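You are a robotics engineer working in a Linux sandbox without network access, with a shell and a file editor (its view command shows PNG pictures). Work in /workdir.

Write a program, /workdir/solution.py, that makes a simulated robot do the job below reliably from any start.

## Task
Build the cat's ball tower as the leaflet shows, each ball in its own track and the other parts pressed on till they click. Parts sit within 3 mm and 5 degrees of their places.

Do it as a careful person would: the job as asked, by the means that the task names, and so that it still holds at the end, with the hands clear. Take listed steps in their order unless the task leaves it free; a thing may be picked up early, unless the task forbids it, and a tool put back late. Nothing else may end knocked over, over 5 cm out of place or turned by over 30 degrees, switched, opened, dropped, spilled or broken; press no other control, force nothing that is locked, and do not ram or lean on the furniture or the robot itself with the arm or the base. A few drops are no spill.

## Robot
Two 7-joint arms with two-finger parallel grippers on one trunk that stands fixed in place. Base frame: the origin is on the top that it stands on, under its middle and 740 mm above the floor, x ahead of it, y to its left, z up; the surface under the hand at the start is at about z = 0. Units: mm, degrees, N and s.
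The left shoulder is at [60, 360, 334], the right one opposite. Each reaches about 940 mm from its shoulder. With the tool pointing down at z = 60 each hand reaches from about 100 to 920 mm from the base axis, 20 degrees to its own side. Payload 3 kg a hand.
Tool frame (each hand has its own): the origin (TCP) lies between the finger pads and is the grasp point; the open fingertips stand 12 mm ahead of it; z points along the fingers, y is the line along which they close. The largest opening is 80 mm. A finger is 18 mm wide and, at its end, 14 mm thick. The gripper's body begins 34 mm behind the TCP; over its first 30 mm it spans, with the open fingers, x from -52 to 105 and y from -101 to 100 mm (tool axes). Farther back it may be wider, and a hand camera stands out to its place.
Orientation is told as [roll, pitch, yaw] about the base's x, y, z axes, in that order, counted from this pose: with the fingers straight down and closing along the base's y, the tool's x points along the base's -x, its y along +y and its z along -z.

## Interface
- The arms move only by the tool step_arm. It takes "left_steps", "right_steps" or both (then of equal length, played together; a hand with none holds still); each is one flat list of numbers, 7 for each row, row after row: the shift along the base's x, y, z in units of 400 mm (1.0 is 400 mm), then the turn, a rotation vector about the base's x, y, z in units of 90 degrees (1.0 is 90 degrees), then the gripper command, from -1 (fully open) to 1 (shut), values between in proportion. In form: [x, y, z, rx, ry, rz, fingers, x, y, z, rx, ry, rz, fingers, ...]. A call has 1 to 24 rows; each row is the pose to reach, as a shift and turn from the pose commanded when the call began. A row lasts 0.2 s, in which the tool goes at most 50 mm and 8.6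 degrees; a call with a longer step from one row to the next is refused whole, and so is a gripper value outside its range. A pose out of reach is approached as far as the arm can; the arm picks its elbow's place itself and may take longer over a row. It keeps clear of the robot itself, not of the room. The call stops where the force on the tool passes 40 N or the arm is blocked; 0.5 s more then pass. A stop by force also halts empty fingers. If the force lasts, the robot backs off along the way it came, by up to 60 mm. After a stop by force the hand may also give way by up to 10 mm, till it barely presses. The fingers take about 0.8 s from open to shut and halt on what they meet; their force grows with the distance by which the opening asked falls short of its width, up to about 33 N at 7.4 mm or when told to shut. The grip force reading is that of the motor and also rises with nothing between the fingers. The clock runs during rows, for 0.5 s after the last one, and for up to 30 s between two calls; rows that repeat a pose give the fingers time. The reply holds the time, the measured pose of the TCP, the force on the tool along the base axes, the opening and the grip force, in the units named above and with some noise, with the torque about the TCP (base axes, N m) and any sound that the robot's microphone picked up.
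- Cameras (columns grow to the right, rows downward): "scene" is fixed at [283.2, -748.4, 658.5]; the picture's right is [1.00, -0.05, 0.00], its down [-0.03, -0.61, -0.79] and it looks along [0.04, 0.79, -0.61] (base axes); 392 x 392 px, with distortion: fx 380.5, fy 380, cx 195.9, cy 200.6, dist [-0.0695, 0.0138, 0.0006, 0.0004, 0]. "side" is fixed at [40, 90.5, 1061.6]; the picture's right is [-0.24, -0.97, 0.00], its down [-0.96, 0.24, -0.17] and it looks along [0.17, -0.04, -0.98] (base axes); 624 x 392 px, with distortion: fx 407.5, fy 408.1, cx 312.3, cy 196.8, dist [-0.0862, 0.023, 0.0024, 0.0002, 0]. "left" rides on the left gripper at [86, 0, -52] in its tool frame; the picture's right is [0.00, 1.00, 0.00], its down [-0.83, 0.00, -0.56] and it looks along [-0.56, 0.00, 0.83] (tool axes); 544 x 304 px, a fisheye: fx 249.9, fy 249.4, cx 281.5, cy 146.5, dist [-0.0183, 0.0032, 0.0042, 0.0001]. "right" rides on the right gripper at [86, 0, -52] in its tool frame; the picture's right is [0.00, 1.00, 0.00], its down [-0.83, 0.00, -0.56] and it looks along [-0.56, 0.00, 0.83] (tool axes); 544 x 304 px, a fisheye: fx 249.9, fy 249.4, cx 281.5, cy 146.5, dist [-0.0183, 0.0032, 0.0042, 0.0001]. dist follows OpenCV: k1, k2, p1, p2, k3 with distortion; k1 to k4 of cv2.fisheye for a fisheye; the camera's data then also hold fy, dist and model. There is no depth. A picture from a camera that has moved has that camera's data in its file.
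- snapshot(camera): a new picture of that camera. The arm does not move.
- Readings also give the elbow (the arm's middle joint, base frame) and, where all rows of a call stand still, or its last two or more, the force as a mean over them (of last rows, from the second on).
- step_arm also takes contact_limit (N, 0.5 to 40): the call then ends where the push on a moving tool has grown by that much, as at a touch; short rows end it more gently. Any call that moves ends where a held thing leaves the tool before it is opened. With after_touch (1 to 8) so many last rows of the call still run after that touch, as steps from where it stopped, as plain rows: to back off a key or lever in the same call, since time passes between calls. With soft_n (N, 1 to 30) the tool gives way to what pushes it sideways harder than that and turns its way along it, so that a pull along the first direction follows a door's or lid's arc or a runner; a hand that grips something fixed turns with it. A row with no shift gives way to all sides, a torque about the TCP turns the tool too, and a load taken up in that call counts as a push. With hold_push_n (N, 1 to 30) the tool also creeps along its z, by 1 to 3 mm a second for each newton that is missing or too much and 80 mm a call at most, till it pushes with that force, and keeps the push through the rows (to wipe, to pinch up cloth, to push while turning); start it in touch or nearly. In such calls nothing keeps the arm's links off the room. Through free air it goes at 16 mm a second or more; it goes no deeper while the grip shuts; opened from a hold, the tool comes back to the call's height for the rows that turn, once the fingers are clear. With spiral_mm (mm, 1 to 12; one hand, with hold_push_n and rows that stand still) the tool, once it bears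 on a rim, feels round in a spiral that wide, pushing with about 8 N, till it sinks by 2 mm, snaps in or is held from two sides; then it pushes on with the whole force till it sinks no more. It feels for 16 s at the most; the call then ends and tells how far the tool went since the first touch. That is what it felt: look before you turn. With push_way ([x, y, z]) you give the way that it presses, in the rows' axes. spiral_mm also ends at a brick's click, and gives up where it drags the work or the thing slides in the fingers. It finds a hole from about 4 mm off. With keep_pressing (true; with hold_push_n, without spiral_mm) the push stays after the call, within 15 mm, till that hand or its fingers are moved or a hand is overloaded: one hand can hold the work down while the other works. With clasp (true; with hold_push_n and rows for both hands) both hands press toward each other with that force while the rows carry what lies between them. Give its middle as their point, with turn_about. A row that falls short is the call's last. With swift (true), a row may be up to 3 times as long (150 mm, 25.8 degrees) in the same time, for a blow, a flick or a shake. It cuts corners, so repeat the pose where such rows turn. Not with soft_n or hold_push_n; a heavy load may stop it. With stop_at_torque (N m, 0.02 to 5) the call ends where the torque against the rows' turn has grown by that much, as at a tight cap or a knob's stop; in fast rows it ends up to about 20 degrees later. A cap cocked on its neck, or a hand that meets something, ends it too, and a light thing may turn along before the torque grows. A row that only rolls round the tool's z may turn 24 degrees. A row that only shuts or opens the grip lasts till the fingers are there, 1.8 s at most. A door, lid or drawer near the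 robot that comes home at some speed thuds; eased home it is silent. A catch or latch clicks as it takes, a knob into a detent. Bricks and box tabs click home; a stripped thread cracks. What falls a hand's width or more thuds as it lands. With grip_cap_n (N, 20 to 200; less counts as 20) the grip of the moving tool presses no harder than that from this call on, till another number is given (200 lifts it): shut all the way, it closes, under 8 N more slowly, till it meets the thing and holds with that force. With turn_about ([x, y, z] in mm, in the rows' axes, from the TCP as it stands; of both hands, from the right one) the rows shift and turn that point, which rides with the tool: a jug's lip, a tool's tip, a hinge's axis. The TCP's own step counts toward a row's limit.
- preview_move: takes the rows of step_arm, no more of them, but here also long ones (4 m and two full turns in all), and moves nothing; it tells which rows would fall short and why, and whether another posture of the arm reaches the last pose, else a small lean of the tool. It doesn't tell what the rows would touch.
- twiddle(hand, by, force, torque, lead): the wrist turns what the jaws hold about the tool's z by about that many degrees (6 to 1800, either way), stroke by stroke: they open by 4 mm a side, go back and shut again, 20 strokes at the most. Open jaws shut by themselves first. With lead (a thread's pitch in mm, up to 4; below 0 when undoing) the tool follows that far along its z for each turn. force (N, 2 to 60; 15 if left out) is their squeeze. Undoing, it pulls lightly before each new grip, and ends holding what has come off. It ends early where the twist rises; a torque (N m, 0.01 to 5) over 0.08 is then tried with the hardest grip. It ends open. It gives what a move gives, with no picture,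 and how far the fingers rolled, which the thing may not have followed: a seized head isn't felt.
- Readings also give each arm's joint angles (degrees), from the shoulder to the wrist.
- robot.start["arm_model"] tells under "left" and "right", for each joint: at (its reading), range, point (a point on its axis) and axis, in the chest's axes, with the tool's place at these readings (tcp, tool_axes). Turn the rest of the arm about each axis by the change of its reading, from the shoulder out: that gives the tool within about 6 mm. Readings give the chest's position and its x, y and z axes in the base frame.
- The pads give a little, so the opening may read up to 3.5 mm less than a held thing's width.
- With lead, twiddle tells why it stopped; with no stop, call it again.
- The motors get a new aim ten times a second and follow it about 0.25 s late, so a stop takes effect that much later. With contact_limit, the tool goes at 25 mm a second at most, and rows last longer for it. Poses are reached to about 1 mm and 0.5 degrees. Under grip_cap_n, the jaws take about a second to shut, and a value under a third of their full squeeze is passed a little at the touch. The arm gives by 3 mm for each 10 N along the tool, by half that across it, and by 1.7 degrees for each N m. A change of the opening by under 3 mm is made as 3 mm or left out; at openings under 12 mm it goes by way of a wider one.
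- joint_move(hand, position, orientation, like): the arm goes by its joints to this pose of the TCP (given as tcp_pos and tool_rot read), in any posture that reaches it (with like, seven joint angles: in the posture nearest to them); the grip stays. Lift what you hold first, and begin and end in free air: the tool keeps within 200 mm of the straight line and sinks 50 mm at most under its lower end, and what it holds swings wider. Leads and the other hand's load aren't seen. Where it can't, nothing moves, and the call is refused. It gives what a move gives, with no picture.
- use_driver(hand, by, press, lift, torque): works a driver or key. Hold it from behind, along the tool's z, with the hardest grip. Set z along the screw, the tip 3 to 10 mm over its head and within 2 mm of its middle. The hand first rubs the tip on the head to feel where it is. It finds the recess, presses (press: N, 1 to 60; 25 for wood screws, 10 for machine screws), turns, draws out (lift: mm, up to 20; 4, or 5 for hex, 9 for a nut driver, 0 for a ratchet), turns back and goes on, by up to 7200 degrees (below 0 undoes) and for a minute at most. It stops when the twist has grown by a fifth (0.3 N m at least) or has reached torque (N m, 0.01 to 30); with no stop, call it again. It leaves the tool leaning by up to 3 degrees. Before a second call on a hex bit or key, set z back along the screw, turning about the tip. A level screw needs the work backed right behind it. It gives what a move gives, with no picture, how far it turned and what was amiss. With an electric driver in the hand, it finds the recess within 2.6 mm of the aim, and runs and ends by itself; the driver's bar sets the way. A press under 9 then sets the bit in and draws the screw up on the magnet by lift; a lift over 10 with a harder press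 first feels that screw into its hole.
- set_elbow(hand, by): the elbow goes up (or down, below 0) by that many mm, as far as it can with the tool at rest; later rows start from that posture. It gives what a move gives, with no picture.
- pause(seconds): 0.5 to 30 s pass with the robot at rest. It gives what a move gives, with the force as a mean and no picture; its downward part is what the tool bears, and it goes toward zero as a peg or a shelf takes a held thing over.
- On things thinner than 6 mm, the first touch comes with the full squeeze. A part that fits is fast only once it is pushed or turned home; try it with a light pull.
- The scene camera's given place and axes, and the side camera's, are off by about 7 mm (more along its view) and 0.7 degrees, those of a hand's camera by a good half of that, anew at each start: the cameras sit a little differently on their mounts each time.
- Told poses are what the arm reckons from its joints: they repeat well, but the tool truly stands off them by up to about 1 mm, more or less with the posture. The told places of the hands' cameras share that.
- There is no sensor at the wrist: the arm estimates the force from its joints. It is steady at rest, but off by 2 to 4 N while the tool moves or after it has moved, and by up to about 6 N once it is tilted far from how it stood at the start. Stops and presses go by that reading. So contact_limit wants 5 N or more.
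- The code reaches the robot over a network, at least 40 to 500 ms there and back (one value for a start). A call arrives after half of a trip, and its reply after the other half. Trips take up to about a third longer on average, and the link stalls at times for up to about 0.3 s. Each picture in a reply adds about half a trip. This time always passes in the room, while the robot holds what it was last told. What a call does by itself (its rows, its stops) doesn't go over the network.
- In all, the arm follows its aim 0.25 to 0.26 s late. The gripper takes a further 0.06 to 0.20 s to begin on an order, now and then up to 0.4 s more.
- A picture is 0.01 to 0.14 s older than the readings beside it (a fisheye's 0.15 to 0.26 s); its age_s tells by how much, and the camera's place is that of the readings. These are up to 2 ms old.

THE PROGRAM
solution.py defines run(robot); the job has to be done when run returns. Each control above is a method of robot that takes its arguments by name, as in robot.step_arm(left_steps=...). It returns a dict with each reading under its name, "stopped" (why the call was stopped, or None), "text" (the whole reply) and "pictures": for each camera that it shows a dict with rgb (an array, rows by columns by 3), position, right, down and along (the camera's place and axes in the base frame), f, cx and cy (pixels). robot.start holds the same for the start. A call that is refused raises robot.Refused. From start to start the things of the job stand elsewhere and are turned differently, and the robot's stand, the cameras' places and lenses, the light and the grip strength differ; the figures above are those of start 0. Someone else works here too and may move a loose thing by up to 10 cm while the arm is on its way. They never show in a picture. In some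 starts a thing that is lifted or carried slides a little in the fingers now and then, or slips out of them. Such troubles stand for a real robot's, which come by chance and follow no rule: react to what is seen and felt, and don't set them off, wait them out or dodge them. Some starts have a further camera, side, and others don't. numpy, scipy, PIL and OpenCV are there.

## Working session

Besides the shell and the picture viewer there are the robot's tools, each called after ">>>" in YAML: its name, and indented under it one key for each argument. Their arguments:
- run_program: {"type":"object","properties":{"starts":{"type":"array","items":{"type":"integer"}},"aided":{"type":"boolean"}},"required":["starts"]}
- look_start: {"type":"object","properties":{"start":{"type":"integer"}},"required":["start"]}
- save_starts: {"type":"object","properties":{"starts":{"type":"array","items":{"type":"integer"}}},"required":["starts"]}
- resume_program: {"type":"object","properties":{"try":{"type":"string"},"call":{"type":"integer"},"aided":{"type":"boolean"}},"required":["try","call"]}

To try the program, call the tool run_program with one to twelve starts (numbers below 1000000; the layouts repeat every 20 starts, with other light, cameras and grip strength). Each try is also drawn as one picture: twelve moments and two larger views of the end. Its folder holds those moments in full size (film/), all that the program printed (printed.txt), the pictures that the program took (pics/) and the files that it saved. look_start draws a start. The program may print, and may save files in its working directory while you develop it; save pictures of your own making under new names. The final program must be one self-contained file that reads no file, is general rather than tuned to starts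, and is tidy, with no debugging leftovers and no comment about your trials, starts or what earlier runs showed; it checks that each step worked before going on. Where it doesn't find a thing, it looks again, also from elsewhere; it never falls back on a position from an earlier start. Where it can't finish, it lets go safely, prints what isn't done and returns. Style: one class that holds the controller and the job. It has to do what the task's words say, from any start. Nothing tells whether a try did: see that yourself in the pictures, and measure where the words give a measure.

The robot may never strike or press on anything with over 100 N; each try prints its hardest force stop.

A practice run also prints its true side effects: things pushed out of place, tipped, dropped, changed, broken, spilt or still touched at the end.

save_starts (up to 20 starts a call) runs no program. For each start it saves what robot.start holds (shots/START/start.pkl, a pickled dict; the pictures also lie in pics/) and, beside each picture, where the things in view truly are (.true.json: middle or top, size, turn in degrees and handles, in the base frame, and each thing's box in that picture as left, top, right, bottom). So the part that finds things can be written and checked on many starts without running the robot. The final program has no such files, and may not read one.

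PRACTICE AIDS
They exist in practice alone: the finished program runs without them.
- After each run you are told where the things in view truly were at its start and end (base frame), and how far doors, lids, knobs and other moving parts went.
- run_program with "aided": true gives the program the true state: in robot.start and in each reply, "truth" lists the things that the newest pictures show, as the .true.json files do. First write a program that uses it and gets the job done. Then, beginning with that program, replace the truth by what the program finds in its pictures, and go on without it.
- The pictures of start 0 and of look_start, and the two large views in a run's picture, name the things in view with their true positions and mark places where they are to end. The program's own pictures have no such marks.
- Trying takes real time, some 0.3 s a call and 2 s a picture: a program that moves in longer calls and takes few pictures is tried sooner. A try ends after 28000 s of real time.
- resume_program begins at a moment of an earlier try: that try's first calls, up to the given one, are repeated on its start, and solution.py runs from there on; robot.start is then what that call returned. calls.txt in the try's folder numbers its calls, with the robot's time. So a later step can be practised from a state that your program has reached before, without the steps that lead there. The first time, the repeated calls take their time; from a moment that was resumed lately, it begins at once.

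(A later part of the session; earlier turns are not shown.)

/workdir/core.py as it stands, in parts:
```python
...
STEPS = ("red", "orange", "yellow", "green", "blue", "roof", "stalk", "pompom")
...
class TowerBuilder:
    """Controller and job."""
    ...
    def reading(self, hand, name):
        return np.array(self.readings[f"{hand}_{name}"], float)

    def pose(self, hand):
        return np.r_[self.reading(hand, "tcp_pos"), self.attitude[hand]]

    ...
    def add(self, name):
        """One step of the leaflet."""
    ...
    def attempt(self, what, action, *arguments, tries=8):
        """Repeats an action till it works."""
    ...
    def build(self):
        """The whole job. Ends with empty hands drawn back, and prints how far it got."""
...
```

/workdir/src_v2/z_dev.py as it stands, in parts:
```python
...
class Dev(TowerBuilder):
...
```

```bash
cd /workdir && cat src/c_vision.py; cat src/z_dev.py; cat mk.sh mkres.py
```

```text
    # ------------------------------------------------------------------ geometry

    @staticmethod
    def axes(pose):
        """Tool axes (as columns) of a pose."""
        turn = Rotation.from_euler("yz", [pose[4], pose[3]], degrees=True)
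        return turn.as_matrix() * [-1, 1, -1]

    @staticmethod
    def tilt(place):
        """Axes (as columns) of a part at a place."""
        return Rotation.from_rotvec([place[3], place[4], 0], degrees=True).as_matrix()

    @staticmethod
    def finger_boxes(opening):
        inner = opening / 2
        boxes = [(-9, 9, inner, inner + 14, -9, 12), (-11, 11, inner + 4, inner + 28, -36, -9)]
        return np.array(boxes + [(a, b, -d, -c, e, f) for a, b, c, d, e, f in boxes], float)

    @staticmethod
    def box_gap(points, boxes):
        """Distance of each point from the nearest box."""
        points = points[..., None, :]
        outside = np.maximum(np.maximum(boxes[:, ::2] - points, points - boxes[:, 1::2]), 0)
        return np.linalg.norm(outside, axis=-1).min(-1)

    @staticmethod
    def piece_gap(points, piece):
        """Distance of points, given in a part's own frame, from one of its pieces."""
        height = points[..., 2]
        across = np.hypot(points[..., 0], points[..., 1]) - np.interp(height, piece[:, 1], piece[:, 0])
        along = np.maximum(piece[0, 1] - height, height - piece[-1, 1])
        outside = np.hypot(np.maximum(across, 0), np.maximum(along, 0))
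        return outside + np.minimum(np.maximum(across, along), 0)

    def part_gap(self, points, name, place):
        local = (points - place[:3]) @ self.tilt(place)
        return np.min([self.piece_gap(local, piece) for piece in SHAPES[name]], axis=0)

    @staticmethod
    def stand_gap(points):
        """Distance from the feet of the robot's arms and trunk."""
        x, y = points[..., 0], np.abs(points[..., 1])
        return np.minimum(np.hypot(x - 45, y - SHOULDER[1]) - 88, np.hypot(x, y) - 70)

    @staticmethod
    def rings(piece, count):
        angle = np.linspace(0, 2 * np.pi, count, endpoint=False)
        return np.concatenate([np.c_[r * np.cos(angle), r * np.sin(angle), np.full(count, z)]
                               for r, z in piece])

    # ------------------------------------------------------------------ pictures

    def look(self, hand):
        """A picture from a hand's camera, with where the hands stood."""
        picture = self.call("snapshot", camera=hand)["pictures"][hand]
        hands = []
        for each in SIDE:
            boxes = self.finger_boxes(self.reading(each, "grip_width"))
            if each != hand:
                boxes = np.vstack([boxes, HAND_BOXES])
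            hands.append((self.reading(each, "tcp_pos"), self.measured_axes(each), boxes))
        return self.make_view(hand, picture, hands)

    @staticmethod
    def make_view(hand, picture, hands):
        rgb = cv2.GaussianBlur(np.asarray(picture["rgb"], np.float32), (0, 0), 0.6)
        light = cv2.GaussianBlur(np.asarray(picture["rgb"], np.float32) ** 1.8, (0, 0), 0.6)
        total = rgb.sum(2) + 10
        chroma = ((rgb[..., 0] - rgb[..., 1]) / total - 0.03) + 1j * ((rgb[..., 2] - rgb[..., 1]) / total + 0.03)
        return {"hand": hand, "rgb": rgb, "light": light, "chroma": chroma, "fields": {}, "hands": hands,
                "position": np.array(picture["position"], float),
                "axes": np.array([picture["right"], picture["down"], picture["along"]], float),
                "focal": np.array([picture["f"], picture["fy"]]), "dist": np.array(picture["dist"], float),
                "centre": np.array([picture["cx"], picture["cy"]])}

    def eye(self, view):
        """Where the camera truly stood."""
        return view["position"] + self.mount[view["hand"]][:3] @ view["axes"]

    def project(self, view, points, mount=None):
        """Pixel coordinates of points in the base frame."""
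        mount = self.mount[view["hand"]] if mount is None else mount
        local = (points - view["position"]) @ view["axes"].T - mount[:3]
        local = local @ Rotation.from_rotvec(mount[3:], degrees=True).as_matrix()
        off_axis = np.maximum(np.hypot(local[..., 0], local[..., 1]), 1e-9)
        angle = np.arctan2(off_axis, local[..., 2])
        bent = angle * np.polyval(np.r_[view["dist"][::-1], 1], np.minimum(angle, 1.4) ** 2)
        return view["centre"] + view["focal"] * local[..., :2] * (bent / off_axis)[..., None]

    @staticmethod
    def in_frame(view, pixels, margin=2):
        height, width = view["rgb"].shape[:2]
        inside = (pixels >= margin) & (pixels <= np.array([width, height]) - 1 - margin)
        return inside.all(-1) & (np.linalg.norm((pixels - view["centre"]) / view["focal"], axis=-1) < 1.04)

    @staticmethod
    def sample(image, pixels):
        where = [pixels[..., 1], pixels[..., 0]]
        if image.ndim == 2:
            return map_coordinates(image, where, order=1, mode="nearest")
        return np.stack([map_coordinates(image[..., k], where, order=1, mode="nearest") for k in range(3)], -1)

    @staticmethod
    def field(view, name):
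        """An image that is higher by about 1 on the part than around it."""
        if name not in view["fields"]:
            rgb, saturation = view["rgb"], np.abs(view["chroma"])
            if name == "roof":
                field = 3.5 * np.log(rgb.min(2) + 25)
            elif name == "stalk":
                field = -2 * np.log(rgb.max(2) + 15) - 5 * np.clip(saturation - 0.04, 0, 0.3)
            else:
                hue, width, low, high = COLOURS[name]
                off_hue = np.abs(np.angle(view["chroma"] * np.exp(-1j * np.radians(hue)), deg=True))
                field = np.clip((saturation - low) / (high - low), 0, 1) * np.clip(3 - 2.5 * off_hue / width, 0, 1)
                if name == "pompom":
                    field *= cv2.erode(np.clip((0.42 - saturation) / 0.1, 0, 1), np.ones((5, 5), np.uint8))
            view["fields"][name] = field.astype(np.float32)
        return view["fields"][name]

    def unhidden(self, view, points, scene):
        """Which points the camera sees past the hands and the parts in the scene."""
        eye = self.eye(view)
        reach = np.linalg.norm(points - eye, axis=1)
        steps = np.minimum(np.arange(4, reach.max(), 3.0), reach[:, None] - 25)
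        rays = points[:, None] + (steps / reach[:, None])[..., None] * (eye - points)[:, None]
        seen = np.ones(len(points), bool)
        for position, axes, boxes in view["hands"]:
            seen &= self.box_gap((rays - position) @ axes, boxes).min(1) > 2
        for name, place in scene.items():
            seen &= self.part_gap(rays, name, place).min(1) > 1
        return seen

    def outline(self, view, name, place, scene):
        """Points on the part's silhouette, in its own frame, with their pixels and outward normals."""
        eye = (self.eye(view) - place[:3]) @ self.tilt(place)
        found = []
        for piece in SHAPES[name][:3]:
            cloud = self.rings(piece, 120 if len(piece) < 5 else 48)
            ahead = cloud.mean(0) - eye
            frame = np.linalg.svd(ahead[None])[2]
            local = (cloud - eye) @ frame.T
            flat = local[:, 1:] / np.abs(local[:, :1])
            order = cv2.convexHull(flat.astype(np.float32), returnPoints=False).ravel()
            loop = cloud[np.r_[order, order[0]]]
            pixels = self.project(view, place[:3] + loop @ self.tilt(place).T)
            run = np.r_[0, np.cumsum(np.linalg.norm(np.diff(pixels, axis=0), axis=1))]
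            at = np.linspace(0, run[-1], int(np.clip(run[-1] / 1.5, 16, 160)), endpoint=False)
            points = np.stack([np.interp(at, run, loop[:, k]) for k in range(3)], 1)
            pixels = self.project(view, place[:3] + points @ self.tilt(place).T)
            normals = (np.roll(pixels, -1, 0) - np.roll(pixels, 1, 0))[:, ::-1] * [1, -1]
            normals /= np.linalg.norm(normals, axis=1, keepdims=True) + 1e-9
            normals *= np.sign(np.sum(normals * (pixels - pixels.mean(0))))
            sight = (points - eye) / np.linalg.norm(points - eye, axis=1, keepdims=True)
            line = points[:, None] + np.arange(-130, 130, 2.0)[:, None] * sight[:, None]
            free = self.in_frame(view, pixels, 4)
            for other in SHAPES[name]:
                if other is not piece:
                    free &= self.piece_gap(line, other).min(1) > 0.8
            found.append(np.c_[points, pixels, normals][free])
        found = np.concatenate(found)
        if len(found):
            rest = {other: at for other, at in scene.items() if other != name}
            found = found[self.unhidden(view, place[:3] + found[:, :3] @ self.tilt(place).T, rest)]
        return found[:, :3], found[:, 3:5], found[:, 5:]

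    def edges(self, view, name, place, scene, reach):
        """The part's border in the picture, sought within reach pixels of its outline."""
        points, pixels, normals = self.outline(view, name, place, scene)
        steps = np.arange(-reach - 3, reach + 3.1, 0.5)
        track = pixels[:, None] + steps[:, None] * normals[:, None]
        level = self.sample(self.field(view, name), track)
        beyond = (level[:, 8:-4] + level[:, 10:-2]) / 2
        score = (level[:, 2:-10] + level[:, 4:-8]) / 2 - beyond
        if name in SPHERES:
            # A sheen can wash the colour out at the border, so any sharp step counts a little.
            tone = np.log(self.sample(view["rgb"], track) + 25)
            step = np.linalg.norm(tone[:, 3:-9] - tone[:, 9:-3], axis=2)
            score = 6 * step * np.clip(0.35 + score, 0, 1) * (1 - 0.8 * beyond)
        best = np.argmax(np.sqrt(np.maximum(score, 0)) * (1 - 0.4 * (steps[6:-6] / reach) ** 2), axis=1)
        rows = np.arange(len(points))
        near = track[rows[:, None], best[:, None] + np.arange(1, 12)]
        colour = self.sample(view["light"], near)
        change = colour[:, 1] - colour[:, -2]
        good = score[rows, best] > 0.35
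        if name in COLOURS:
            shade = colour[:, 1] + colour[:, -2]
            shade /= np.linalg.norm(shade, axis=1, keepdims=True) + 1e-9
            change -= 0.7 * shade * np.sum(change * shade, axis=1, keepdims=True)
            inward = pixels[:, None] - np.arange(2, 15 + reach, 2)[:, None] * normals[:, None]
            good &= self.sample(self.field(view, name), inward).max(1, initial=0) > 0.3
        else:
            good &= self.sample(np.abs(view["chroma"]), near[:, 1]) < 0.11
        slope = np.maximum(-np.diff(np.sum(colour * change[:, None], axis=2), axis=1), 0) ** 2
        shift = steps[best + 6] + slope @ np.arange(-2.25, 2.3, 0.5) / (slope.sum(1) + 1e-9)
        return points[good], (pixels + shift[:, None] * normals)[good], normals[good], len(points)

    def fit(self, views, guesses, slack, reaches=(8, 4, 2, 2), calibrate=False):
        """Fits parts to their borders in the views.

        slack holds each part's prior spread per coordinate. Returns the places and, for each part, the
        least share of its visible outline that lies on its border in any view that shows it."""
        names = list(guesses)
        pairs = [(v, k) for v in range(len(views)) for k in range(len(names))]
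        # Unknowns: the places, a small shift of each view, a swell of each outline, and the camera's mount.
        spread = np.concatenate([*(slack[name] for name in names), np.full(3 * len(views), 0.4),
                                 np.full(len(pairs), 0.35), [3.5, 3.5, 6, 0.35, 0.35, 0.35] if calibrate else []])
        cuts = np.cumsum([5 * len(names), 3 * len(views), len(pairs)])
        start = np.array([guesses[name] for name in names], float)

        def unpack(state):
            moves, shifts, swells, mount = np.split(state * spread, cuts)
            places = start + moves.reshape(-1, 5)
            if "stalk" in guesses:  # it swings about the knob that the fingers hold
                place = places[names.index("stalk")]
                place[:3] += GRIPS["stalk"][0] * (self.tilt(guesses["stalk"]) - self.tilt(place))[:, 2]
            return places, shifts.reshape(-1, 3), swells, mount if calibrate else None

        def misses(state, borders):
            places, shifts, swells, mount = unpack(state)
            for (v, k), swell, (points, pixels, normals, _) in zip(pairs, swells, borders):
                world = places[k, :3] + shifts[v] + points @ self.tilt(places[k]).T
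                yield np.sum((self.project(views[v], world, mount) - pixels) * normals, axis=1) + swell - 0.2

        def residuals(state, borders, scale):
            robust = [4 * scale * np.sign(miss) * np.sqrt(np.log1p((miss / scale) ** 2) * 30 / (len(miss) + 30))
                      for miss in misses(state, borders)]
            return np.concatenate(robust + [state])

        state = np.zeros(len(spread))
        for reach in reaches:
            places, _, _, mount = unpack(state)
            if calibrate and state.any():
                self.mount[views[0]["hand"]] = mount
            scene = {**self.at, **dict(zip(names, places))}
            borders = [self.edges(views[v], names[k], places[k], scene, reach) for v, k in pairs]
            state = least_squares(residuals, state, args=(borders, reach / 4), max_nfev=12).x
        places, _, _, mount = unpack(state)
        if calibrate:
            self.mount[views[0]["hand"]] = mount
        shares = {name: [] for name in names}
        for (_, k), miss, border in zip(pairs, misses(state, borders), borders):
            if border[3] >= 12:
                shares[names[k]].append(np.sum(np.abs(miss) < 1) / border[3])
        return dict(zip(names, places)), {name: min(share, default=0) for name, share in shares.items()}

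    def plan_view(self, view, height):
        """Pixels of the table's grid at a height, and which of its cells the picture shows."""
        if "clear" not in view:
            clear = np.ones(view["rgb"].shape[:2], np.uint8)
            for position, axes, boxes in view["hands"]:
                for box in boxes:
                    corners = np.stack(np.meshgrid(box[:2], box[2:4], box[4:]), -1).reshape(-1, 3) @ axes.T + position
                    if ((corners - view["position"]) @ view["axes"][2]).min() > 5:
                        cv2.fillConvexPoly(clear, cv2.convexHull(self.project(view, corners).astype(np.int32)), 0)
            view["clear"] = cv2.erode(clear, np.ones((7, 7), np.uint8)).astype(np.float32)
        pixels = self.project(view, np.dstack([self.grid, np.full(self.grid.shape[:2], height)]))
        return pixels, self.in_frame(view, pixels) & (self.sample(view["clear"], pixels) > 0.5)

    def spots(self, view, name, origin, count=5):
        """The likeliest places of a standing part: where it differs from what lies all round it."""
        responses = []
        for radius, height in SECTIONS[name]:
            pixels, shown = self.plan_view(view, origin + height)
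            level = self.sample(self.field(view, name), pixels) * shown
            span = np.arange(-int(radius / CELL) - 4, int(radius / CELL) + 5) * CELL
            offset = span[:, None] + 1j * span
            inner = (np.abs(offset) <= radius - 1) & (np.abs(offset) > radius - 12)
            outer = (np.abs(offset) > radius + 2) & (np.abs(offset) <= radius + 10)

            def mean_over(zone):
                kernel = zone.astype(np.float32) / zone.sum()
                weight = cv2.filter2D(shown.astype(np.float32), -1, kernel, borderType=cv2.BORDER_CONSTANT)
                total = cv2.filter2D(level, -1, kernel, borderType=cv2.BORDER_CONSTANT)
                return total / np.maximum(weight, 0.01), weight > 0.6

            sectors = []
            for way in np.exp(2j * np.pi * np.arange(8) / 8):
                sector = np.abs(np.angle(offset / way)) <= np.pi / 8
                inside, seen_inside = mean_over(inner & sector if radius > 20 else inner)
                outside, seen_outside = mean_over(outer & sector)
                sectors.append(np.where(seen_inside & seen_outside, np.tanh(inside - outside), 0.1))
            responses.append(np.average(np.sort(sectors, axis=0), axis=0, weights=[2, 3, 3, 2, 1, 1, 1, 1]))
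        score = np.mean(responses, axis=0)
        ground = np.dstack([self.grid, np.zeros(score.shape)])
        score[(self.leaflet_gap(ground) < 5) | (self.stand_gap(ground) < 0)] = 0
        peaks = (score >= cv2.dilate(score, np.ones((9, 9), np.uint8))) & (score > 0.15)
        return [np.r_[xy, origin, 0, 0] for xy in self.grid[peaks][np.argsort(-score[peaks])[:count]]]


# ======================= development hooks
import time
np.set_printoptions(precision=2,suppress=True,linewidth=170)
NM={'base':'cat tower base','orange':'middle ball track','green':'upper ball track','roof':'tower roof','stalk':'spring stalk','pompom':'felt pompom'}
HALF=dict(base=34,orange=28,green=28,roof=18,stalk=51.5,pompom=1)
class Dev(TowerBuilder):
    n=0
    def call(s,c,**a):
        o=super().call(c,**a); s.n+=1
        if c=='snapshot' and 'truth' in o: s.truth=o['truth']
        ex=[l for l in o['text'].split('\n') if 'as much as was asked' not in l and not l.startswith(('left_','right_','chest','t:','left joints','right joints','taken','every row','truth','stops so far','head pan'))]
        if ex and c!='preview_move': print(f'   [{s.n}] t={s.readings["t"]}',c,[e[:150] for e in ex])
        return o
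    def note(s,*w): print(f'  [{s.n}]',*w)
    def tr(s,name,place):
        L=[t for t in getattr(s,'truth',[]) if t['name']==NM.get(name,'track ball')]
        if not L: return ''
        t=min(L,key=lambda t:np.linalg.norm(np.array(t['centre'])-place[:3]))
        return f"err {place[:3]-(np.array(t['centre'])-HALF.get(name,0)*s.tilt(place)[:,2])} tilt {t['tilt']}"
    def fit(s,views,g,sl,*a,**k):
        pl,sh=super().fit(views,g,sl,*a,**k)
        for n in pl: sh[n]>0.5 and s.n>10 and print(f'    [{s.n}] fit {n} {views[-1]["hand"][0]}{len(views)} {pl[n]} {sh[n]:.2f}',s.tr(n,pl[n]))
        return pl,sh
    def hold(s,h,n,p):
        super().hold(h,n,p); print(f'  [{s.n}] hold',n,'off',s.load['offset'],'axis',s.load['axis'],'w',s.load['width'],'pose',s.pose(h))
    def press(s,h):
        print(f'  [{s.n}] touch',s.load and s.at[s.load['name']],s.pose(h),s.reading(h,'force')); super().press(h); r=s.clicks
        print(f'  [{s.n}] pressed',r,s.pose(h),s.reading(h,'force'),s.reading(h,'grip_width')); return r
    def add(s,n):
        print(f'== [{s.n}] t={s.readings["t"]} add',n); super().add(n)
    def rescue_pompom(s,n):
        if n in s.built: return
        t=time.process_time(); r=s.pompom_room(s.at['pompom'],n) if 'pompom' in s.at else 99; s.note('walled',n,r<=6,round(r,1)); super().rescue_pompom(n)
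    def survey(s):
        super().survey(); print('mount',s.mount,'leaflet',s.leaflet)
def run(robot):
    Dev(robot).build(); print(' '*2500)
import pickle,zlib,base64
_add=Dev.add
def add_saving(s,n):
    if not getattr(s,'saved',None): s.saved=set()
    if n not in s.saved and not getattr(s,'resumed',0):
        s.saved.add(n); st={k:v for k,v in s.__dict__.items() if k not in('robot','troubles','readings','grid','hand_cloud','truth')}
        for k in('rims','heaps'): st[k]=np.minimum(st[k],250).round().astype(np.uint8)
        open(f'state_{n}.bin','wb').write(zlib.compress(pickle.dumps(st)))
    _add(s,n)
Dev.add=add_saving
def restore(robot,blob,cls=None):
    d=(cls or Dev).__new__(cls or Dev)
    start=dict(robot.start)
    if 'left_tool_rot' not in start: start=robot.pause(seconds=0.5)
    class R: pass
    r=R(); r.start=start; r.Refused=robot.Refused; TowerBuilder.__init__(d,r); d.robot=robot
    d.__dict__.update(pickle.loads(zlib.decompress(base64.b64decode(blob))))
    d.rims=d.rims.astype(float); d.heaps=d.heaps.astype(float); d.resumed=1
    d.survey=lambda: None
    return d
_hole=TowerBuilder.hole_in
def hole_log(s,v):
    w=_hole(s,v); print(f'  [{s.n}] hole',v['hand'],w,'tilt est',None if w is None else round(float(np.degrees(np.arccos(-w[2]))),1),[t['tilt'] for t in getattr(s,'truth',[]) if 'pompom' in t['name']]); return w
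Dev.hole_in=hole_log
_sd=TowerBuilder.set_down
def sd_log(s,p):
    n=s.load['name']; _sd(s,p); print(f'  [{s.n}] set down',n,s.at[n])
Dev.set_down=sd_log
_unw=TowerBuilder.unwind
def unw_log(s,h):
    j=s.reading(h,'joint angles'); _unw(s,h); print(f'  [{s.n}] unwind',h,j,'->',s.reading(h,'joint angles'),s.pose(h))
Dev.unwind=unw_log
#!/bin/bash
cd /workdir; cat src/a_head.py src/b_motion.py src/c_vision.py src/d_map.py src/e_job.py > core.py
if [ "$1" = final ]; then cp core.py solution.py; else cat core.py src/z_dev.py $1 > solution.py; fi
python3 -m py_compile solution.py && wc -l core.py
# mkres.py RUNDIR name [extra.py]: dev build that goes on from the start of that step
import sys,pickle,zlib,base64,subprocess,glob
run,name=sys.argv[1:3]
raw=open(glob.glob(f'runs/{run}/**/state_{name}.bin',recursive=True)[0],'rb').read()
print('call',pickle.loads(zlib.decompress(raw))['n'])
extra=open(sys.argv[3]).read() if len(sys.argv)>3 else ''
open('/tmp/res.py','w').write(f'''
BLOB={base64.b64encode(raw)!r}
def run(robot):
    global STEPS
    d=restore(robot,BLOB); add=d.add; d.add=lambda n: None if n in d.built else add(n)
    d.build(); print(' '*2500)
'''+extra)
subprocess.run(['./mk.sh','/tmp/res.py'])
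```

```bash
cd /workdir && ./mk.sh && cat > /tmp/short.py <<'EOF'

def run(robot):
    global STEPS
    d=Dev(robot); add=d.add
    def only(n):
        if n!='red': raise KeyboardInterrupt
        add(n)
    d.add=only
    _g=d.glide
    def glide(h,goal,step=44.,touch=None):
        r=_g(h,goal,step,touch)
        if touch: print(f'  [{d.n}] glide to',goal,'->',r,d.pose(h),d.reading(h,'force'),d.reading(h,'grip_width'))
        return r
    d.glide=glide
    _a=d.attempt
    d.attempt=lambda w,a,*x,tries=8: _a(w,a,*x,tries=min(tries,3))
    try: d.build()
    except KeyboardInterrupt: pass
EOF
./mk.sh /tmp/short.py
```

```text
1302 core.py
1302 core.py
```

>>> run_program:
  starts: [59]
  aided: true

```text
start 59: the program crashed; ended at 40 s after 24 calls; force stops 0; side effects: none; picture: runs/048_start59/film.png
truly, at the start (base frame, mm): cat tower base middle [276.0, -31.0, 34.0], turned -164.0 degrees; track ball middle [255.0, 258.0, 22.0], turned -90.0 degrees; track ball middle [255.0, 183.0, 22.0], turned -90.0 degrees; track ball middle [255.0, 333.0, 22.0], turned -90.0 degrees; middle ball track middle [410.0, 269.0, 32.0], turned -90.0 degrees; upper ball track middle [411.0, -386.0, 32.0], turned -94.0 degrees; tower roof middle [270.0, -287.0, 22.0], turned -94.0 degrees; spring stalk middle [245.0, -419.0, 58.0], turned -94.0 degrees; felt pompom middle [427.0, -243.0, 21.0], turned 99.0 degrees; first cat tower tray middle [360.0, 249.0, 6.0], turned -90.0 degrees; cat tower leaflet middle [642.0, -24.0, 133.0], turned -89.0 degrees; second cat tower tray middle [346.0, -341.0, 9.0], turned -94.0 degrees; blue t-shirt middle [349.0, 506.0, 39.0], its own corners (two of the hem, then the upper outer ends) [[353.0,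 428.0, 7.0], [322.0, 511.0, 2.0], [448.0, 525.0, 1.0], [277.0, 449.0, 3.0]], the middle of its top edge [424.0, 566.0, 7.0], 15% lying open
truly, at the end (base frame, mm): cat tower base middle [276.0, -31.0, 34.0], turned -164.0 degrees; track ball middle [255.0, 258.0, 22.0], turned -90.0 degrees; track ball middle [255.0, 183.0, 22.0], turned -90.0 degrees; track ball middle [255.0, 333.0, 22.0], turned -90.0 degrees; middle ball track middle [410.0, 269.0, 32.0], turned -90.0 degrees; upper ball track middle [411.0, -386.0, 32.0], turned -94.0 degrees; tower roof middle [270.0, -287.0, 22.0], turned -94.0 degrees; spring stalk middle [245.0, -419.0, 58.0], turned -94.0 degrees; felt pompom middle [427.0, -243.0, 21.0], turned 99.0 degrees; first cat tower tray middle [360.0, 249.0, 6.0], turned -90.0 degrees; second cat tower tray middle [346.0, -341.0, 9.0], turned -94.0 degrees; cat tower leaflet middle [642.0, -24.0, 133.0], turned -89.0 degrees
0.89] tilt 0
    [24] fit orange r1 [410.47 270.34   5.31  -0.     0.01] 1.00 err [0.47 1.34 1.31] tilt 0
    [24] fit yellow l1 [255.24 183.37  20.16  -0.     0.  ] 1.00 err [ 0.24  0.37 -1.84] tilt 0
    [24] fit yellow r1 [255.72 186.06  20.52   0.     0.  ] 1.00 err [ 0.72  3.06 -1.48] tilt 0
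    [24] fit green l1 [ 411.04 -385.67    1.89   -0.01    0.  ] 0.83 err [ 0.05  0.33 -2.11] tilt 0
    [24] fit green r1 [ 410.97 -385.94    2.11   -0.      0.  ] 0.90 err [-0.03  0.06 -1.89] tilt 0
    [24] fit blue l1 [254.74 333.89  20.15   0.     0.  ] 1.00 err [-0.26  0.89 -1.85] tilt 0
    [24] fit blue r1 [255.73 335.44  20.7   -0.    -0.  ] 1.00 err [ 0.73  2.44 -1.3 ] tilt 0
    [24] fit roof l1 [ 271.02 -287.71    2.79   -0.     -0.  ] 0.90 err [ 1.02 -0.71 -1.21] tilt 0
    [24] fit roof r1 [ 270.05 -287.34    4.27    0.      0.  ] 1.00 err [ 0.05 -0.34  0.27] tilt 0
    [24] fit stalk r1 [ 245.02 -418.24    5.9    -0.     -0.  ] 0.97 err [ 0.02  0.76 -0.6 ] tilt 0
    [24] fit pompom l1 [ 427.83 -240.59   16.99   -0.      0.  ] 0.81 err [ 0.83  2.41 -3.01] tilt 0
    [24] fit pompom r1 [ 428.59 -242.84   18.43   -0.     -0.  ] 0.89 err [ 1.59  0.16 -1.57] tilt 0
mount {'left': array([ 0.76, -1.25, -2.01, -0.19,  0.42,  0.08]), 'right': array([ 2.1 , -0.23,  4.75, -0.2 ,  0.41,  0.13])} leaflet (array([1.  , 0.03]), array([-0.03,  1.  ]), np.float64(544.0), np.float64(-42.72774314378461), np.float64(241.132645855527))
Traceback (most recent call last):
  File "solution.py", line 1390, in run
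    try: d.build()
         ~~~~~~~^^
  File "solution.py", line 1287, in build
    self.attempt(f"adding the {name} part", self.add, name)
    ~~~~~~~~~~~~^^^^^^^^^^^^^^^^^^^^^^^^^^^^^^^^^^^^^^^^^^^
  File "solution.py", line 1389, in <lambda>
    d.attempt=lambda w,a,*x,tries=8: _a(w,a,*x,tries=min(tries,3))
                                     ~~^^^^^^^^^^^^^^^^^^^^^^^^^^^
  File "solution.py", line 1275, in attempt
    return action(*arguments)
  File "solution.py", line 1380, in only
    add(n)
    ~~~^^^
  File "solution.py", line 1349, in add_saving
    open(f'state_{n}.bin','wb').write(zlib.compress(pickle.dumps(st)))
                                                    ~~~~~~~~~~~~^^^^
AttributeError: Can't get local object 'run.<locals>.only'
```

```bash
cd /workdir && cat > /tmp/short.py <<'EOF'

_add2=Dev.add
def only(s,n):
    if n!='red': raise KeyboardInterrupt
    _add2(s,n)
Dev.add=only
def glide_log(d,h,goal,step=44.,touch=None):
    try: r=TowerBuilder.glide(d,h,goal,step,touch)
    finally:
        if touch: print(f'  [{d.n}] glide to',goal,'->',d.pose(h),d.reading(h,'force'),d.reading(h,'grip_width'))
    return r
Dev.glide=glide_log
Dev.attempt=lambda s,w,a,*x,tries=8: TowerBuilder.attempt(s,w,a,*x,tries=min(tries,2))
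def run(robot):
    try: Dev(robot).build()
    except KeyboardInterrupt: pass
    print(' '*2500)
EOF
./mk.sh /tmp/short.py
```

```text
1302 core.py
```

>>> run_program:
  starts: [59]
  aided: true

```text
start 59: the program ran to its end; ended at 81 s after 47 calls; force stops 0; side effects: none; picture: runs/049_start59/film.png
truly, at the start (base frame, mm): cat tower base middle [276.0, -31.0, 34.0], turned -164.0 degrees; track ball middle [255.0, 258.0, 22.0], turned -90.0 degrees; track ball middle [255.0, 183.0, 22.0], turned -90.0 degrees; track ball middle [255.0, 333.0, 22.0], turned -90.0 degrees; middle ball track middle [410.0, 269.0, 32.0], turned -90.0 degrees; upper ball track middle [411.0, -386.0, 32.0], turned -94.0 degrees; tower roof middle [270.0, -287.0, 22.0], turned -94.0 degrees; spring stalk middle [245.0, -419.0, 58.0], turned -94.0 degrees; felt pompom middle [427.0, -243.0, 21.0], turned 99.0 degrees; first cat tower tray middle [360.0, 249.0, 6.0], turned -90.0 degrees; cat tower leaflet middle [642.0, -24.0, 133.0], turned -89.0 degrees; second cat tower tray middle [346.0, -341.0, 9.0], turned -94.0 degrees; blue t-shirt middle [349.0, 506.0, 39.0], its own corners (two of the hem, then the upper outer ends) [[353.0, 428.0, 7.0], [322.0, 511.0, 2.0], [448.0, 525.0, 1.0], [277.0, 449.0, 3.0]], the middle of its top edge [424.0, 566.0, 7.0], 15% lying open
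truly, at the end (base frame, mm): cat tower base middle [276.0, -31.0, 34.0], turned -164.0 degrees; track ball middle [209.0, 8.0, 33.0], turned -92.0 degrees; track ball middle [255.0, 184.0, 22.0], turned -90.0 degrees; track ball middle [255.0, 334.0, 22.0], turned -90.0 degrees; middle ball track middle [410.0, 269.0, 32.0], turned -90.0 degrees; upper ball track middle [411.0, -386.0, 32.0], turned -94.0 degrees; tower roof middle [270.0, -287.0, 22.0], turned -94.0 degrees; spring stalk middle [245.0, -419.0, 58.0], turned -94.0 degrees; felt pompom middle [427.0, -243.0, 21.0], turned 99.0 degrees; first cat tower tray middle [360.0, 249.0, 6.0], turned -90.0 degrees; second cat tower tray middle [346.0, -341.0, 9.0], turned -94.0 degrees; cat tower leaflet middle [642.0, -24.0, 133.0], turned -89.0 degrees
```

```bash
cd /workdir && sed -n '/add red/,$p' runs/049_start59/printed.txt | cut -c1-250
```

```text
== [24] t=40.4 add red
    [28] fit red l1 [256.01 258.69  21.01   0.    -0.  ] 1.00 err [ 1.01  0.69 -0.99] tilt 0
    [30] fit red l2 [255.57 258.8   21.89   0.    -0.  ] 1.00 err [ 0.57  0.8  -0.11] tilt 0
  [32] glide to [256.02 258.54  37.15 -30.    20.  ] -> [256.2 258.4  36.6 -30.   20. ] [-1.8 -1.6  1.3] 52.0
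  [33] glide to [256.02 258.54  29.15 -30.    20.  ] -> [256.  258.7  29.3 -30.   20. ] [-2.  -1.1  2.2] 52.0
  [34] hold red off [-2.32  0.    7.05] axis [ 0.35 -0.   -0.94] w 30.2 pose [255.9 258.8  29.3 -30.   20. ]
    [39] fit red l1 [208.11   8.65 117.83   0.     0.  ] 0.99 err [ 0.11  0.65 -0.17] tilt 20
  [39] hold red off [-1.64  0.42  7.27] axis [ 0. -0. -1.] w 30.2 pose [206.5   9.1 125.1 -30.    0. ]
    [39] fit base l1 [276.91 -30.07  -0.46   0.07   0.  ] 0.90 err [ 0.91  0.89 -0.46] tilt 0
  [41] glide to [207.73   9.38  47.7  -30.     0.  ] -> [207.7   9.2  47.3 -30.    0. ] [-0.9 -0.7  1.5] 30.2
  [42] glide to [207.73   9.38  42.7  -30.     0.  ] -> [207.8   9.8  42.7 -30.    0. ] [-1.2 -1.4  2.3] 30.2
    [47] fit red l1 [209.17   9.45  33.7   -0.    -0.  ] 1.00 err [0.17 1.45 0.7 ] tilt 20
  [47] walled orange False 20.6
                                                                                                                                                                                                                                                          
```

```bash
cd /workdir && cat > solution.py <<'EOF'
def run(robot):
    s=robot.start
    print([l[:160] for l in s['text'].split('\n') if not l.startswith(('right_','chest','truth'))])
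    o=robot.snapshot(camera='left')
    print([(t['centre'],t['tilt']) for t in o['truth'] if 'track ball' in t['name']])
EOF
```

```text
(no output)
```

>>> resume_program:
  try: "047_start59"
  call: 38
  aided: true

```text
start 59: the program ran to its end; ended at 69 s after 1 calls; force stops 0; side effects: cat ball red is still touched; picture: runs/050_start59/film.png
truly, at the start (base frame, mm): cat tower base middle [276.0, -31.0, 34.0], turned -164.0 degrees; track ball middle [255.0, 258.0, 22.0], turned -90.0 degrees; track ball middle [255.0, 183.0, 22.0], turned -90.0 degrees; track ball middle [255.0, 333.0, 22.0], turned -90.0 degrees; middle ball track middle [410.0, 269.0, 32.0], turned -90.0 degrees; upper ball track middle [411.0, -386.0, 32.0], turned -94.0 degrees; tower roof middle [270.0, -287.0, 22.0], turned -94.0 degrees; spring stalk middle [245.0, -419.0, 58.0], turned -94.0 degrees; felt pompom middle [427.0, -243.0, 21.0], turned 99.0 degrees; first cat tower tray middle [360.0, 249.0, 6.0], turned -90.0 degrees; cat tower leaflet middle [642.0, -24.0, 133.0], turned -89.0 degrees; second cat tower tray middle [346.0, -341.0, 9.0], turned -94.0 degrees; blue t-shirt middle [349.0, 506.0, 39.0], its own corners (two of the hem, then the upper outer ends) [[353.0, 428.0, 7.0], [322.0, 511.0, 2.0], [448.0, 525.0, 1.0], [277.0, 449.0, 3.0]], the middle of its top edge [424.0, 566.0, 7.0], 15% lying open
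truly, at the end (base frame, mm): cat tower base middle [276.0, -31.0, 34.0], turned -164.0 degrees; track ball middle [207.0, 9.0, 116.0], turned -92.0 degrees; track ball middle [255.0, 184.0, 22.0], turned -90.0 degrees; track ball middle [255.0, 334.0, 22.0], turned -90.0 degrees; middle ball track middle [410.0, 269.0, 32.0], turned -90.0 degrees; upper ball track middle [411.0, -386.0, 32.0], turned -94.0 degrees; tower roof middle [270.0, -287.0, 22.0], turned -94.0 degrees; spring stalk middle [245.0, -419.0, 58.0], turned -94.0 degrees; felt pompom middle [427.0, -243.0, 21.0], turned 99.0 degrees; first cat tower tray middle [360.0, 249.0, 6.0], turned -90.0 degrees; second cat tower tray middle [346.0, -341.0, 9.0], turned -94.0 degrees; cat tower leaflet middle [642.0, -24.0, 133.0], turned -89.0 degrees
['t: 69.0', 'left_tcp_pos: [205.9, 10.1, 124.2]', 'left_tool_rot: [0.0, -0.1, -30.1]', 'left_force: [0.7, -0.4, 1.1]', 'left_ft_torque: [0.12, 0.08, 0.01]', 'left_grip_width: 30.0', 'left_finger_force: 43.8', 'left_joint angles: [-11.6, -19.2, 87.5, 157.7, 41.3, 29.6, 8.2]', 'left_elbow: [-22.1, 259.1, 634.0]', "left joints allow a turn about the tool's z of: [240.0, -120.0]"]
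[([207.0, 9.0, 116.0], 20), ([255.0, 184.0, 22.0], 0), ([255.0, 334.0, 22.0], 0)]
```

>>> resume_program:
  try: "047_start59"
  call: 41
  aided: true

```text
start 59: the program ran to its end; ended at 74 s after 1 calls; force stops 0; side effects: cat ball red is still touched; picture: runs/051_start59/film.png
truly, at the start (base frame, mm): cat tower base middle [276.0, -31.0, 34.0], turned -164.0 degrees; track ball middle [255.0, 258.0, 22.0], turned -90.0 degrees; track ball middle [255.0, 183.0, 22.0], turned -90.0 degrees; track ball middle [255.0, 333.0, 22.0], turned -90.0 degrees; middle ball track middle [410.0, 269.0, 32.0], turned -90.0 degrees; upper ball track middle [411.0, -386.0, 32.0], turned -94.0 degrees; tower roof middle [270.0, -287.0, 22.0], turned -94.0 degrees; spring stalk middle [245.0, -419.0, 58.0], turned -94.0 degrees; felt pompom middle [427.0, -243.0, 21.0], turned 99.0 degrees; first cat tower tray middle [360.0, 249.0, 6.0], turned -90.0 degrees; cat tower leaflet middle [642.0, -24.0, 133.0], turned -89.0 degrees; second cat tower tray middle [346.0, -341.0, 9.0], turned -94.0 degrees; blue t-shirt middle [349.0, 506.0, 39.0], its own corners (two of the hem, then the upper outer ends) [[353.0, 428.0, 7.0], [322.0, 511.0, 2.0], [448.0, 525.0, 1.0], [277.0, 449.0, 3.0]], the middle of its top edge [424.0, 566.0, 7.0], 15% lying open
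truly, at the end (base frame, mm): cat tower base middle [276.0, -31.0, 34.0], turned -164.0 degrees; track ball middle [209.0, 8.0, 41.0], turned -91.0 degrees; track ball middle [255.0, 184.0, 22.0], turned -90.0 degrees; track ball middle [255.0, 334.0, 22.0], turned -90.0 degrees; middle ball track middle [410.0, 269.0, 32.0], turned -90.0 degrees; upper ball track middle [411.0, -386.0, 32.0], turned -94.0 degrees; tower roof middle [270.0, -287.0, 22.0], turned -94.0 degrees; spring stalk middle [245.0, -419.0, 58.0], turned -94.0 degrees; felt pompom middle [427.0, -243.0, 21.0], turned 99.0 degrees; first cat tower tray middle [360.0, 249.0, 6.0], turned -90.0 degrees; second cat tower tray middle [346.0, -341.0, 9.0], turned -94.0 degrees; cat tower leaflet middle [642.0, -24.0, 133.0], turned -89.0 degrees
['t: 73.6', 'left_tcp_pos: [207.7, 9.6, 48.0]', 'left_tool_rot: [-0.1, 0.2, -29.8]', 'left_force: [-0.7, -0.8, 0.7]', 'left_ft_torque: [0.13, -0.03, 0.07]', 'left_grip_width: 30.2', 'left_finger_force: 43.8', 'left_joint angles: [-51.0, -24.5, 130.9, 152.7, 60.9, 21.2, -6.5]', 'left_elbow: [-5.1, 181.1, 599.0]', "left joints allow a turn about the tool's z of: [230.0, -130.0]"]
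[([209.0, 8.0, 41.0], 20), ([255.0, 184.0, 22.0], 0), ([255.0, 334.0, 22.0], 0)]
```

>>> resume_program:
  try: "047_start59"
  call: 48
  aided: true

```text
start 59: the program ran to its end; ended at 85 s after 1 calls; force stops 0; side effects: cat ball red is still touched; picture: runs/052_start59/film.png
truly, at the start (base frame, mm): cat tower base middle [276.0, -31.0, 34.0], turned -164.0 degrees; track ball middle [255.0, 258.0, 22.0], turned -90.0 degrees; track ball middle [255.0, 183.0, 22.0], turned -90.0 degrees; track ball middle [255.0, 333.0, 22.0], turned -90.0 degrees; middle ball track middle [410.0, 269.0, 32.0], turned -90.0 degrees; upper ball track middle [411.0, -386.0, 32.0], turned -94.0 degrees; tower roof middle [270.0, -287.0, 22.0], turned -94.0 degrees; spring stalk middle [245.0, -419.0, 58.0], turned -94.0 degrees; felt pompom middle [427.0, -243.0, 21.0], turned 99.0 degrees; first cat tower tray middle [360.0, 249.0, 6.0], turned -90.0 degrees; cat tower leaflet middle [642.0, -24.0, 133.0], turned -89.0 degrees; second cat tower tray middle [346.0, -341.0, 9.0], turned -94.0 degrees; blue t-shirt middle [349.0, 506.0, 39.0], its own corners (two of the hem, then the upper outer ends) [[353.0, 428.0, 7.0], [322.0, 511.0, 2.0], [448.0, 525.0, 1.0], [277.0, 449.0, 3.0]], the middle of its top edge [424.0, 566.0, 7.0], 15% lying open
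truly, at the end (base frame, mm): cat tower base middle [276.0, -31.0, 34.0], turned -164.0 degrees; track ball middle [210.0, 8.0, 40.0], turned -91.0 degrees; track ball middle [255.0, 184.0, 22.0], turned -90.0 degrees; track ball middle [255.0, 334.0, 22.0], turned -90.0 degrees; middle ball track middle [410.0, 269.0, 32.0], turned -90.0 degrees; upper ball track middle [411.0, -386.0, 32.0], turned -94.0 degrees; tower roof middle [270.0, -287.0, 22.0], turned -94.0 degrees; spring stalk middle [245.0, -419.0, 58.0], turned -94.0 degrees; felt pompom middle [427.0, -243.0, 21.0], turned 99.0 degrees; first cat tower tray middle [360.0, 249.0, 6.0], turned -90.0 degrees; second cat tower tray middle [346.0, -341.0, 9.0], turned -94.0 degrees; cat tower leaflet middle [642.0, -24.0, 133.0], turned -89.0 degrees
['t: 85.0', 'left_tcp_pos: [208.8, 9.2, 46.6]', 'left_tool_rot: [-0.1, 0.2, -29.8]', 'left_force: [-1.3, 0.2, 1.7]', 'left_ft_torque: [0.09, -0.18, 0.08]', 'left_grip_width: 30.2', 'left_finger_force: 43.8', 'left_joint angles: [-54.9, -23.3, 134.2, 152.8, 58.6, 19.6, -5.2]', 'left_elbow: [5.9, 181.1, 602.0]', "left joints allow a turn about the tool's z of: [230.0, -130.0]"]
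[([210.0, 8.0, 40.0], 20), ([255.0, 184.0, 22.0], 0), ([255.0, 334.0, 22.0], 0)]
```

```bash
cd /workdir && ls runs/050_start59/pics runs/051_start59/pics runs/052_start59/pics | grep -v json; ls runs/049_start59/pics | grep left.png; sed -n 36,52p runs/047_start59/calls.txt; cat > solution.py <<'EOF'
def run(robot):
    s=robot.start
    print('STOPPED',s.get('stopped'))
    print([l[:160] for l in s['text'].split('\n') if not l.startswith(('right','chest','truth'))])
EOF
```

```text
runs/050_start59/pics:
050_left.png

runs/051_start59/pics:
054_left.png

runs/052_start59/pics:
064_left.png
000_left.png
006_left.png
026_left.png
030_left.png
035_left.png
038_left.png
049_left.png
059_left.png
36 64.6 s preview_move
37 65.9 s step_arm
38 69.0 s step_arm
39 69.2 s snapshot
40 71.7 s step_arm
41 73.7 s step_arm
42 76.6 s step_arm
43 76.9 s preview_move
44 78.6 s step_arm
45 78.8 s snapshot
46 81.3 s step_arm
47 83.2 s step_arm
48 85.4 s step_arm
49 88.7 s step_arm
50 89.0 s preview_move
51 91.9 s step_arm
52 93.2 s step_arm
```

>>> resume_program:
  try: "047_start59"
  call: 49
  aided: true

```text
start 59: the program ran to its end; ended at 87 s after 0 calls; force stops 0; side effects: none; picture: runs/053_start59/film.png
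truly, at the start (base frame, mm): cat tower base middle [276.0, -31.0, 34.0], turned -164.0 degrees; track ball middle [255.0, 258.0, 22.0], turned -90.0 degrees; track ball middle [255.0, 183.0, 22.0], turned -90.0 degrees; track ball middle [255.0, 333.0, 22.0], turned -90.0 degrees; middle ball track middle [410.0, 269.0, 32.0], turned -90.0 degrees; upper ball track middle [411.0, -386.0, 32.0], turned -94.0 degrees; tower roof middle [270.0, -287.0, 22.0], turned -94.0 degrees; spring stalk middle [245.0, -419.0, 58.0], turned -94.0 degrees; felt pompom middle [427.0, -243.0, 21.0], turned 99.0 degrees; first cat tower tray middle [360.0, 249.0, 6.0], turned -90.0 degrees; cat tower leaflet middle [642.0, -24.0, 133.0], turned -89.0 degrees; second cat tower tray middle [346.0, -341.0, 9.0], turned -94.0 degrees; blue t-shirt middle [349.0, 506.0, 39.0], its own corners (two of the hem, then the upper outer ends) [[353.0, 428.0, 7.0], [322.0, 511.0, 2.0], [448.0, 525.0, 1.0], [277.0, 449.0, 3.0]], the middle of its top edge [424.0, 566.0, 7.0], 15% lying open
truly, at the end (base frame, mm): cat tower base middle [276.0, -31.0, 34.0], turned -164.0 degrees; track ball middle [210.0, 7.0, 33.0], turned -91.0 degrees; track ball middle [255.0, 184.0, 22.0], turned -90.0 degrees; track ball middle [255.0, 334.0, 22.0], turned -90.0 degrees; middle ball track middle [410.0, 269.0, 32.0], turned -90.0 degrees; upper ball track middle [411.0, -386.0, 32.0], turned -94.0 degrees; tower roof middle [270.0, -287.0, 22.0], turned -94.0 degrees; spring stalk middle [245.0, -419.0, 58.0], turned -94.0 degrees; felt pompom middle [427.0, -243.0, 21.0], turned 99.0 degrees; first cat tower tray middle [360.0, 249.0, 6.0], turned -90.0 degrees; second cat tower tray middle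 [346.0, -341.0, 9.0], turned -94.0 degrees; cat tower leaflet middle [642.0, -24.0, 133.0], turned -89.0 degrees
STOPPED None
['t: 87.3', 'left_tcp_pos: [208.8, 9.2, 46.6]', 'left_tool_rot: [-0.1, 0.2, -29.8]', 'left_force: [-1.2, 0.2, 1.8]', 'left_mean force: [-1.25, 0.25, 1.8]', 'left_ft_torque: [0.1, -0.18, 0.06]', 'left_grip_width: 79.8', 'left_finger_force: 0.0', 'left_joint angles: [-54.9, -23.3, 134.2, 152.8, 58.7, 19.6, -5.2]', 'left_elbow: [5.8, 181.0, 601.9]', "left joints allow a turn about the tool's z of: [230.0, -130.0]"]
```

```bash
cd /workdir && python3 -c "
from PIL import Image
fs=['047_start59/pics/049_left','050_start59/pics/050_left','047_start59/pics/056_left','052_start59/pics/064_left']
ims=[Image.open(f'runs/{f}.png') for f in fs]
W,H=ims[0].size
m=Image.new('RGB',(2*W,2*H))
for i,im in enumerate(ims): m.paste(im,((i%2)*W,(i//2)*H))
m.save('/tmp/m59b.png')
"; cp final_v2.py solution.py
```

```text
(no output)
```

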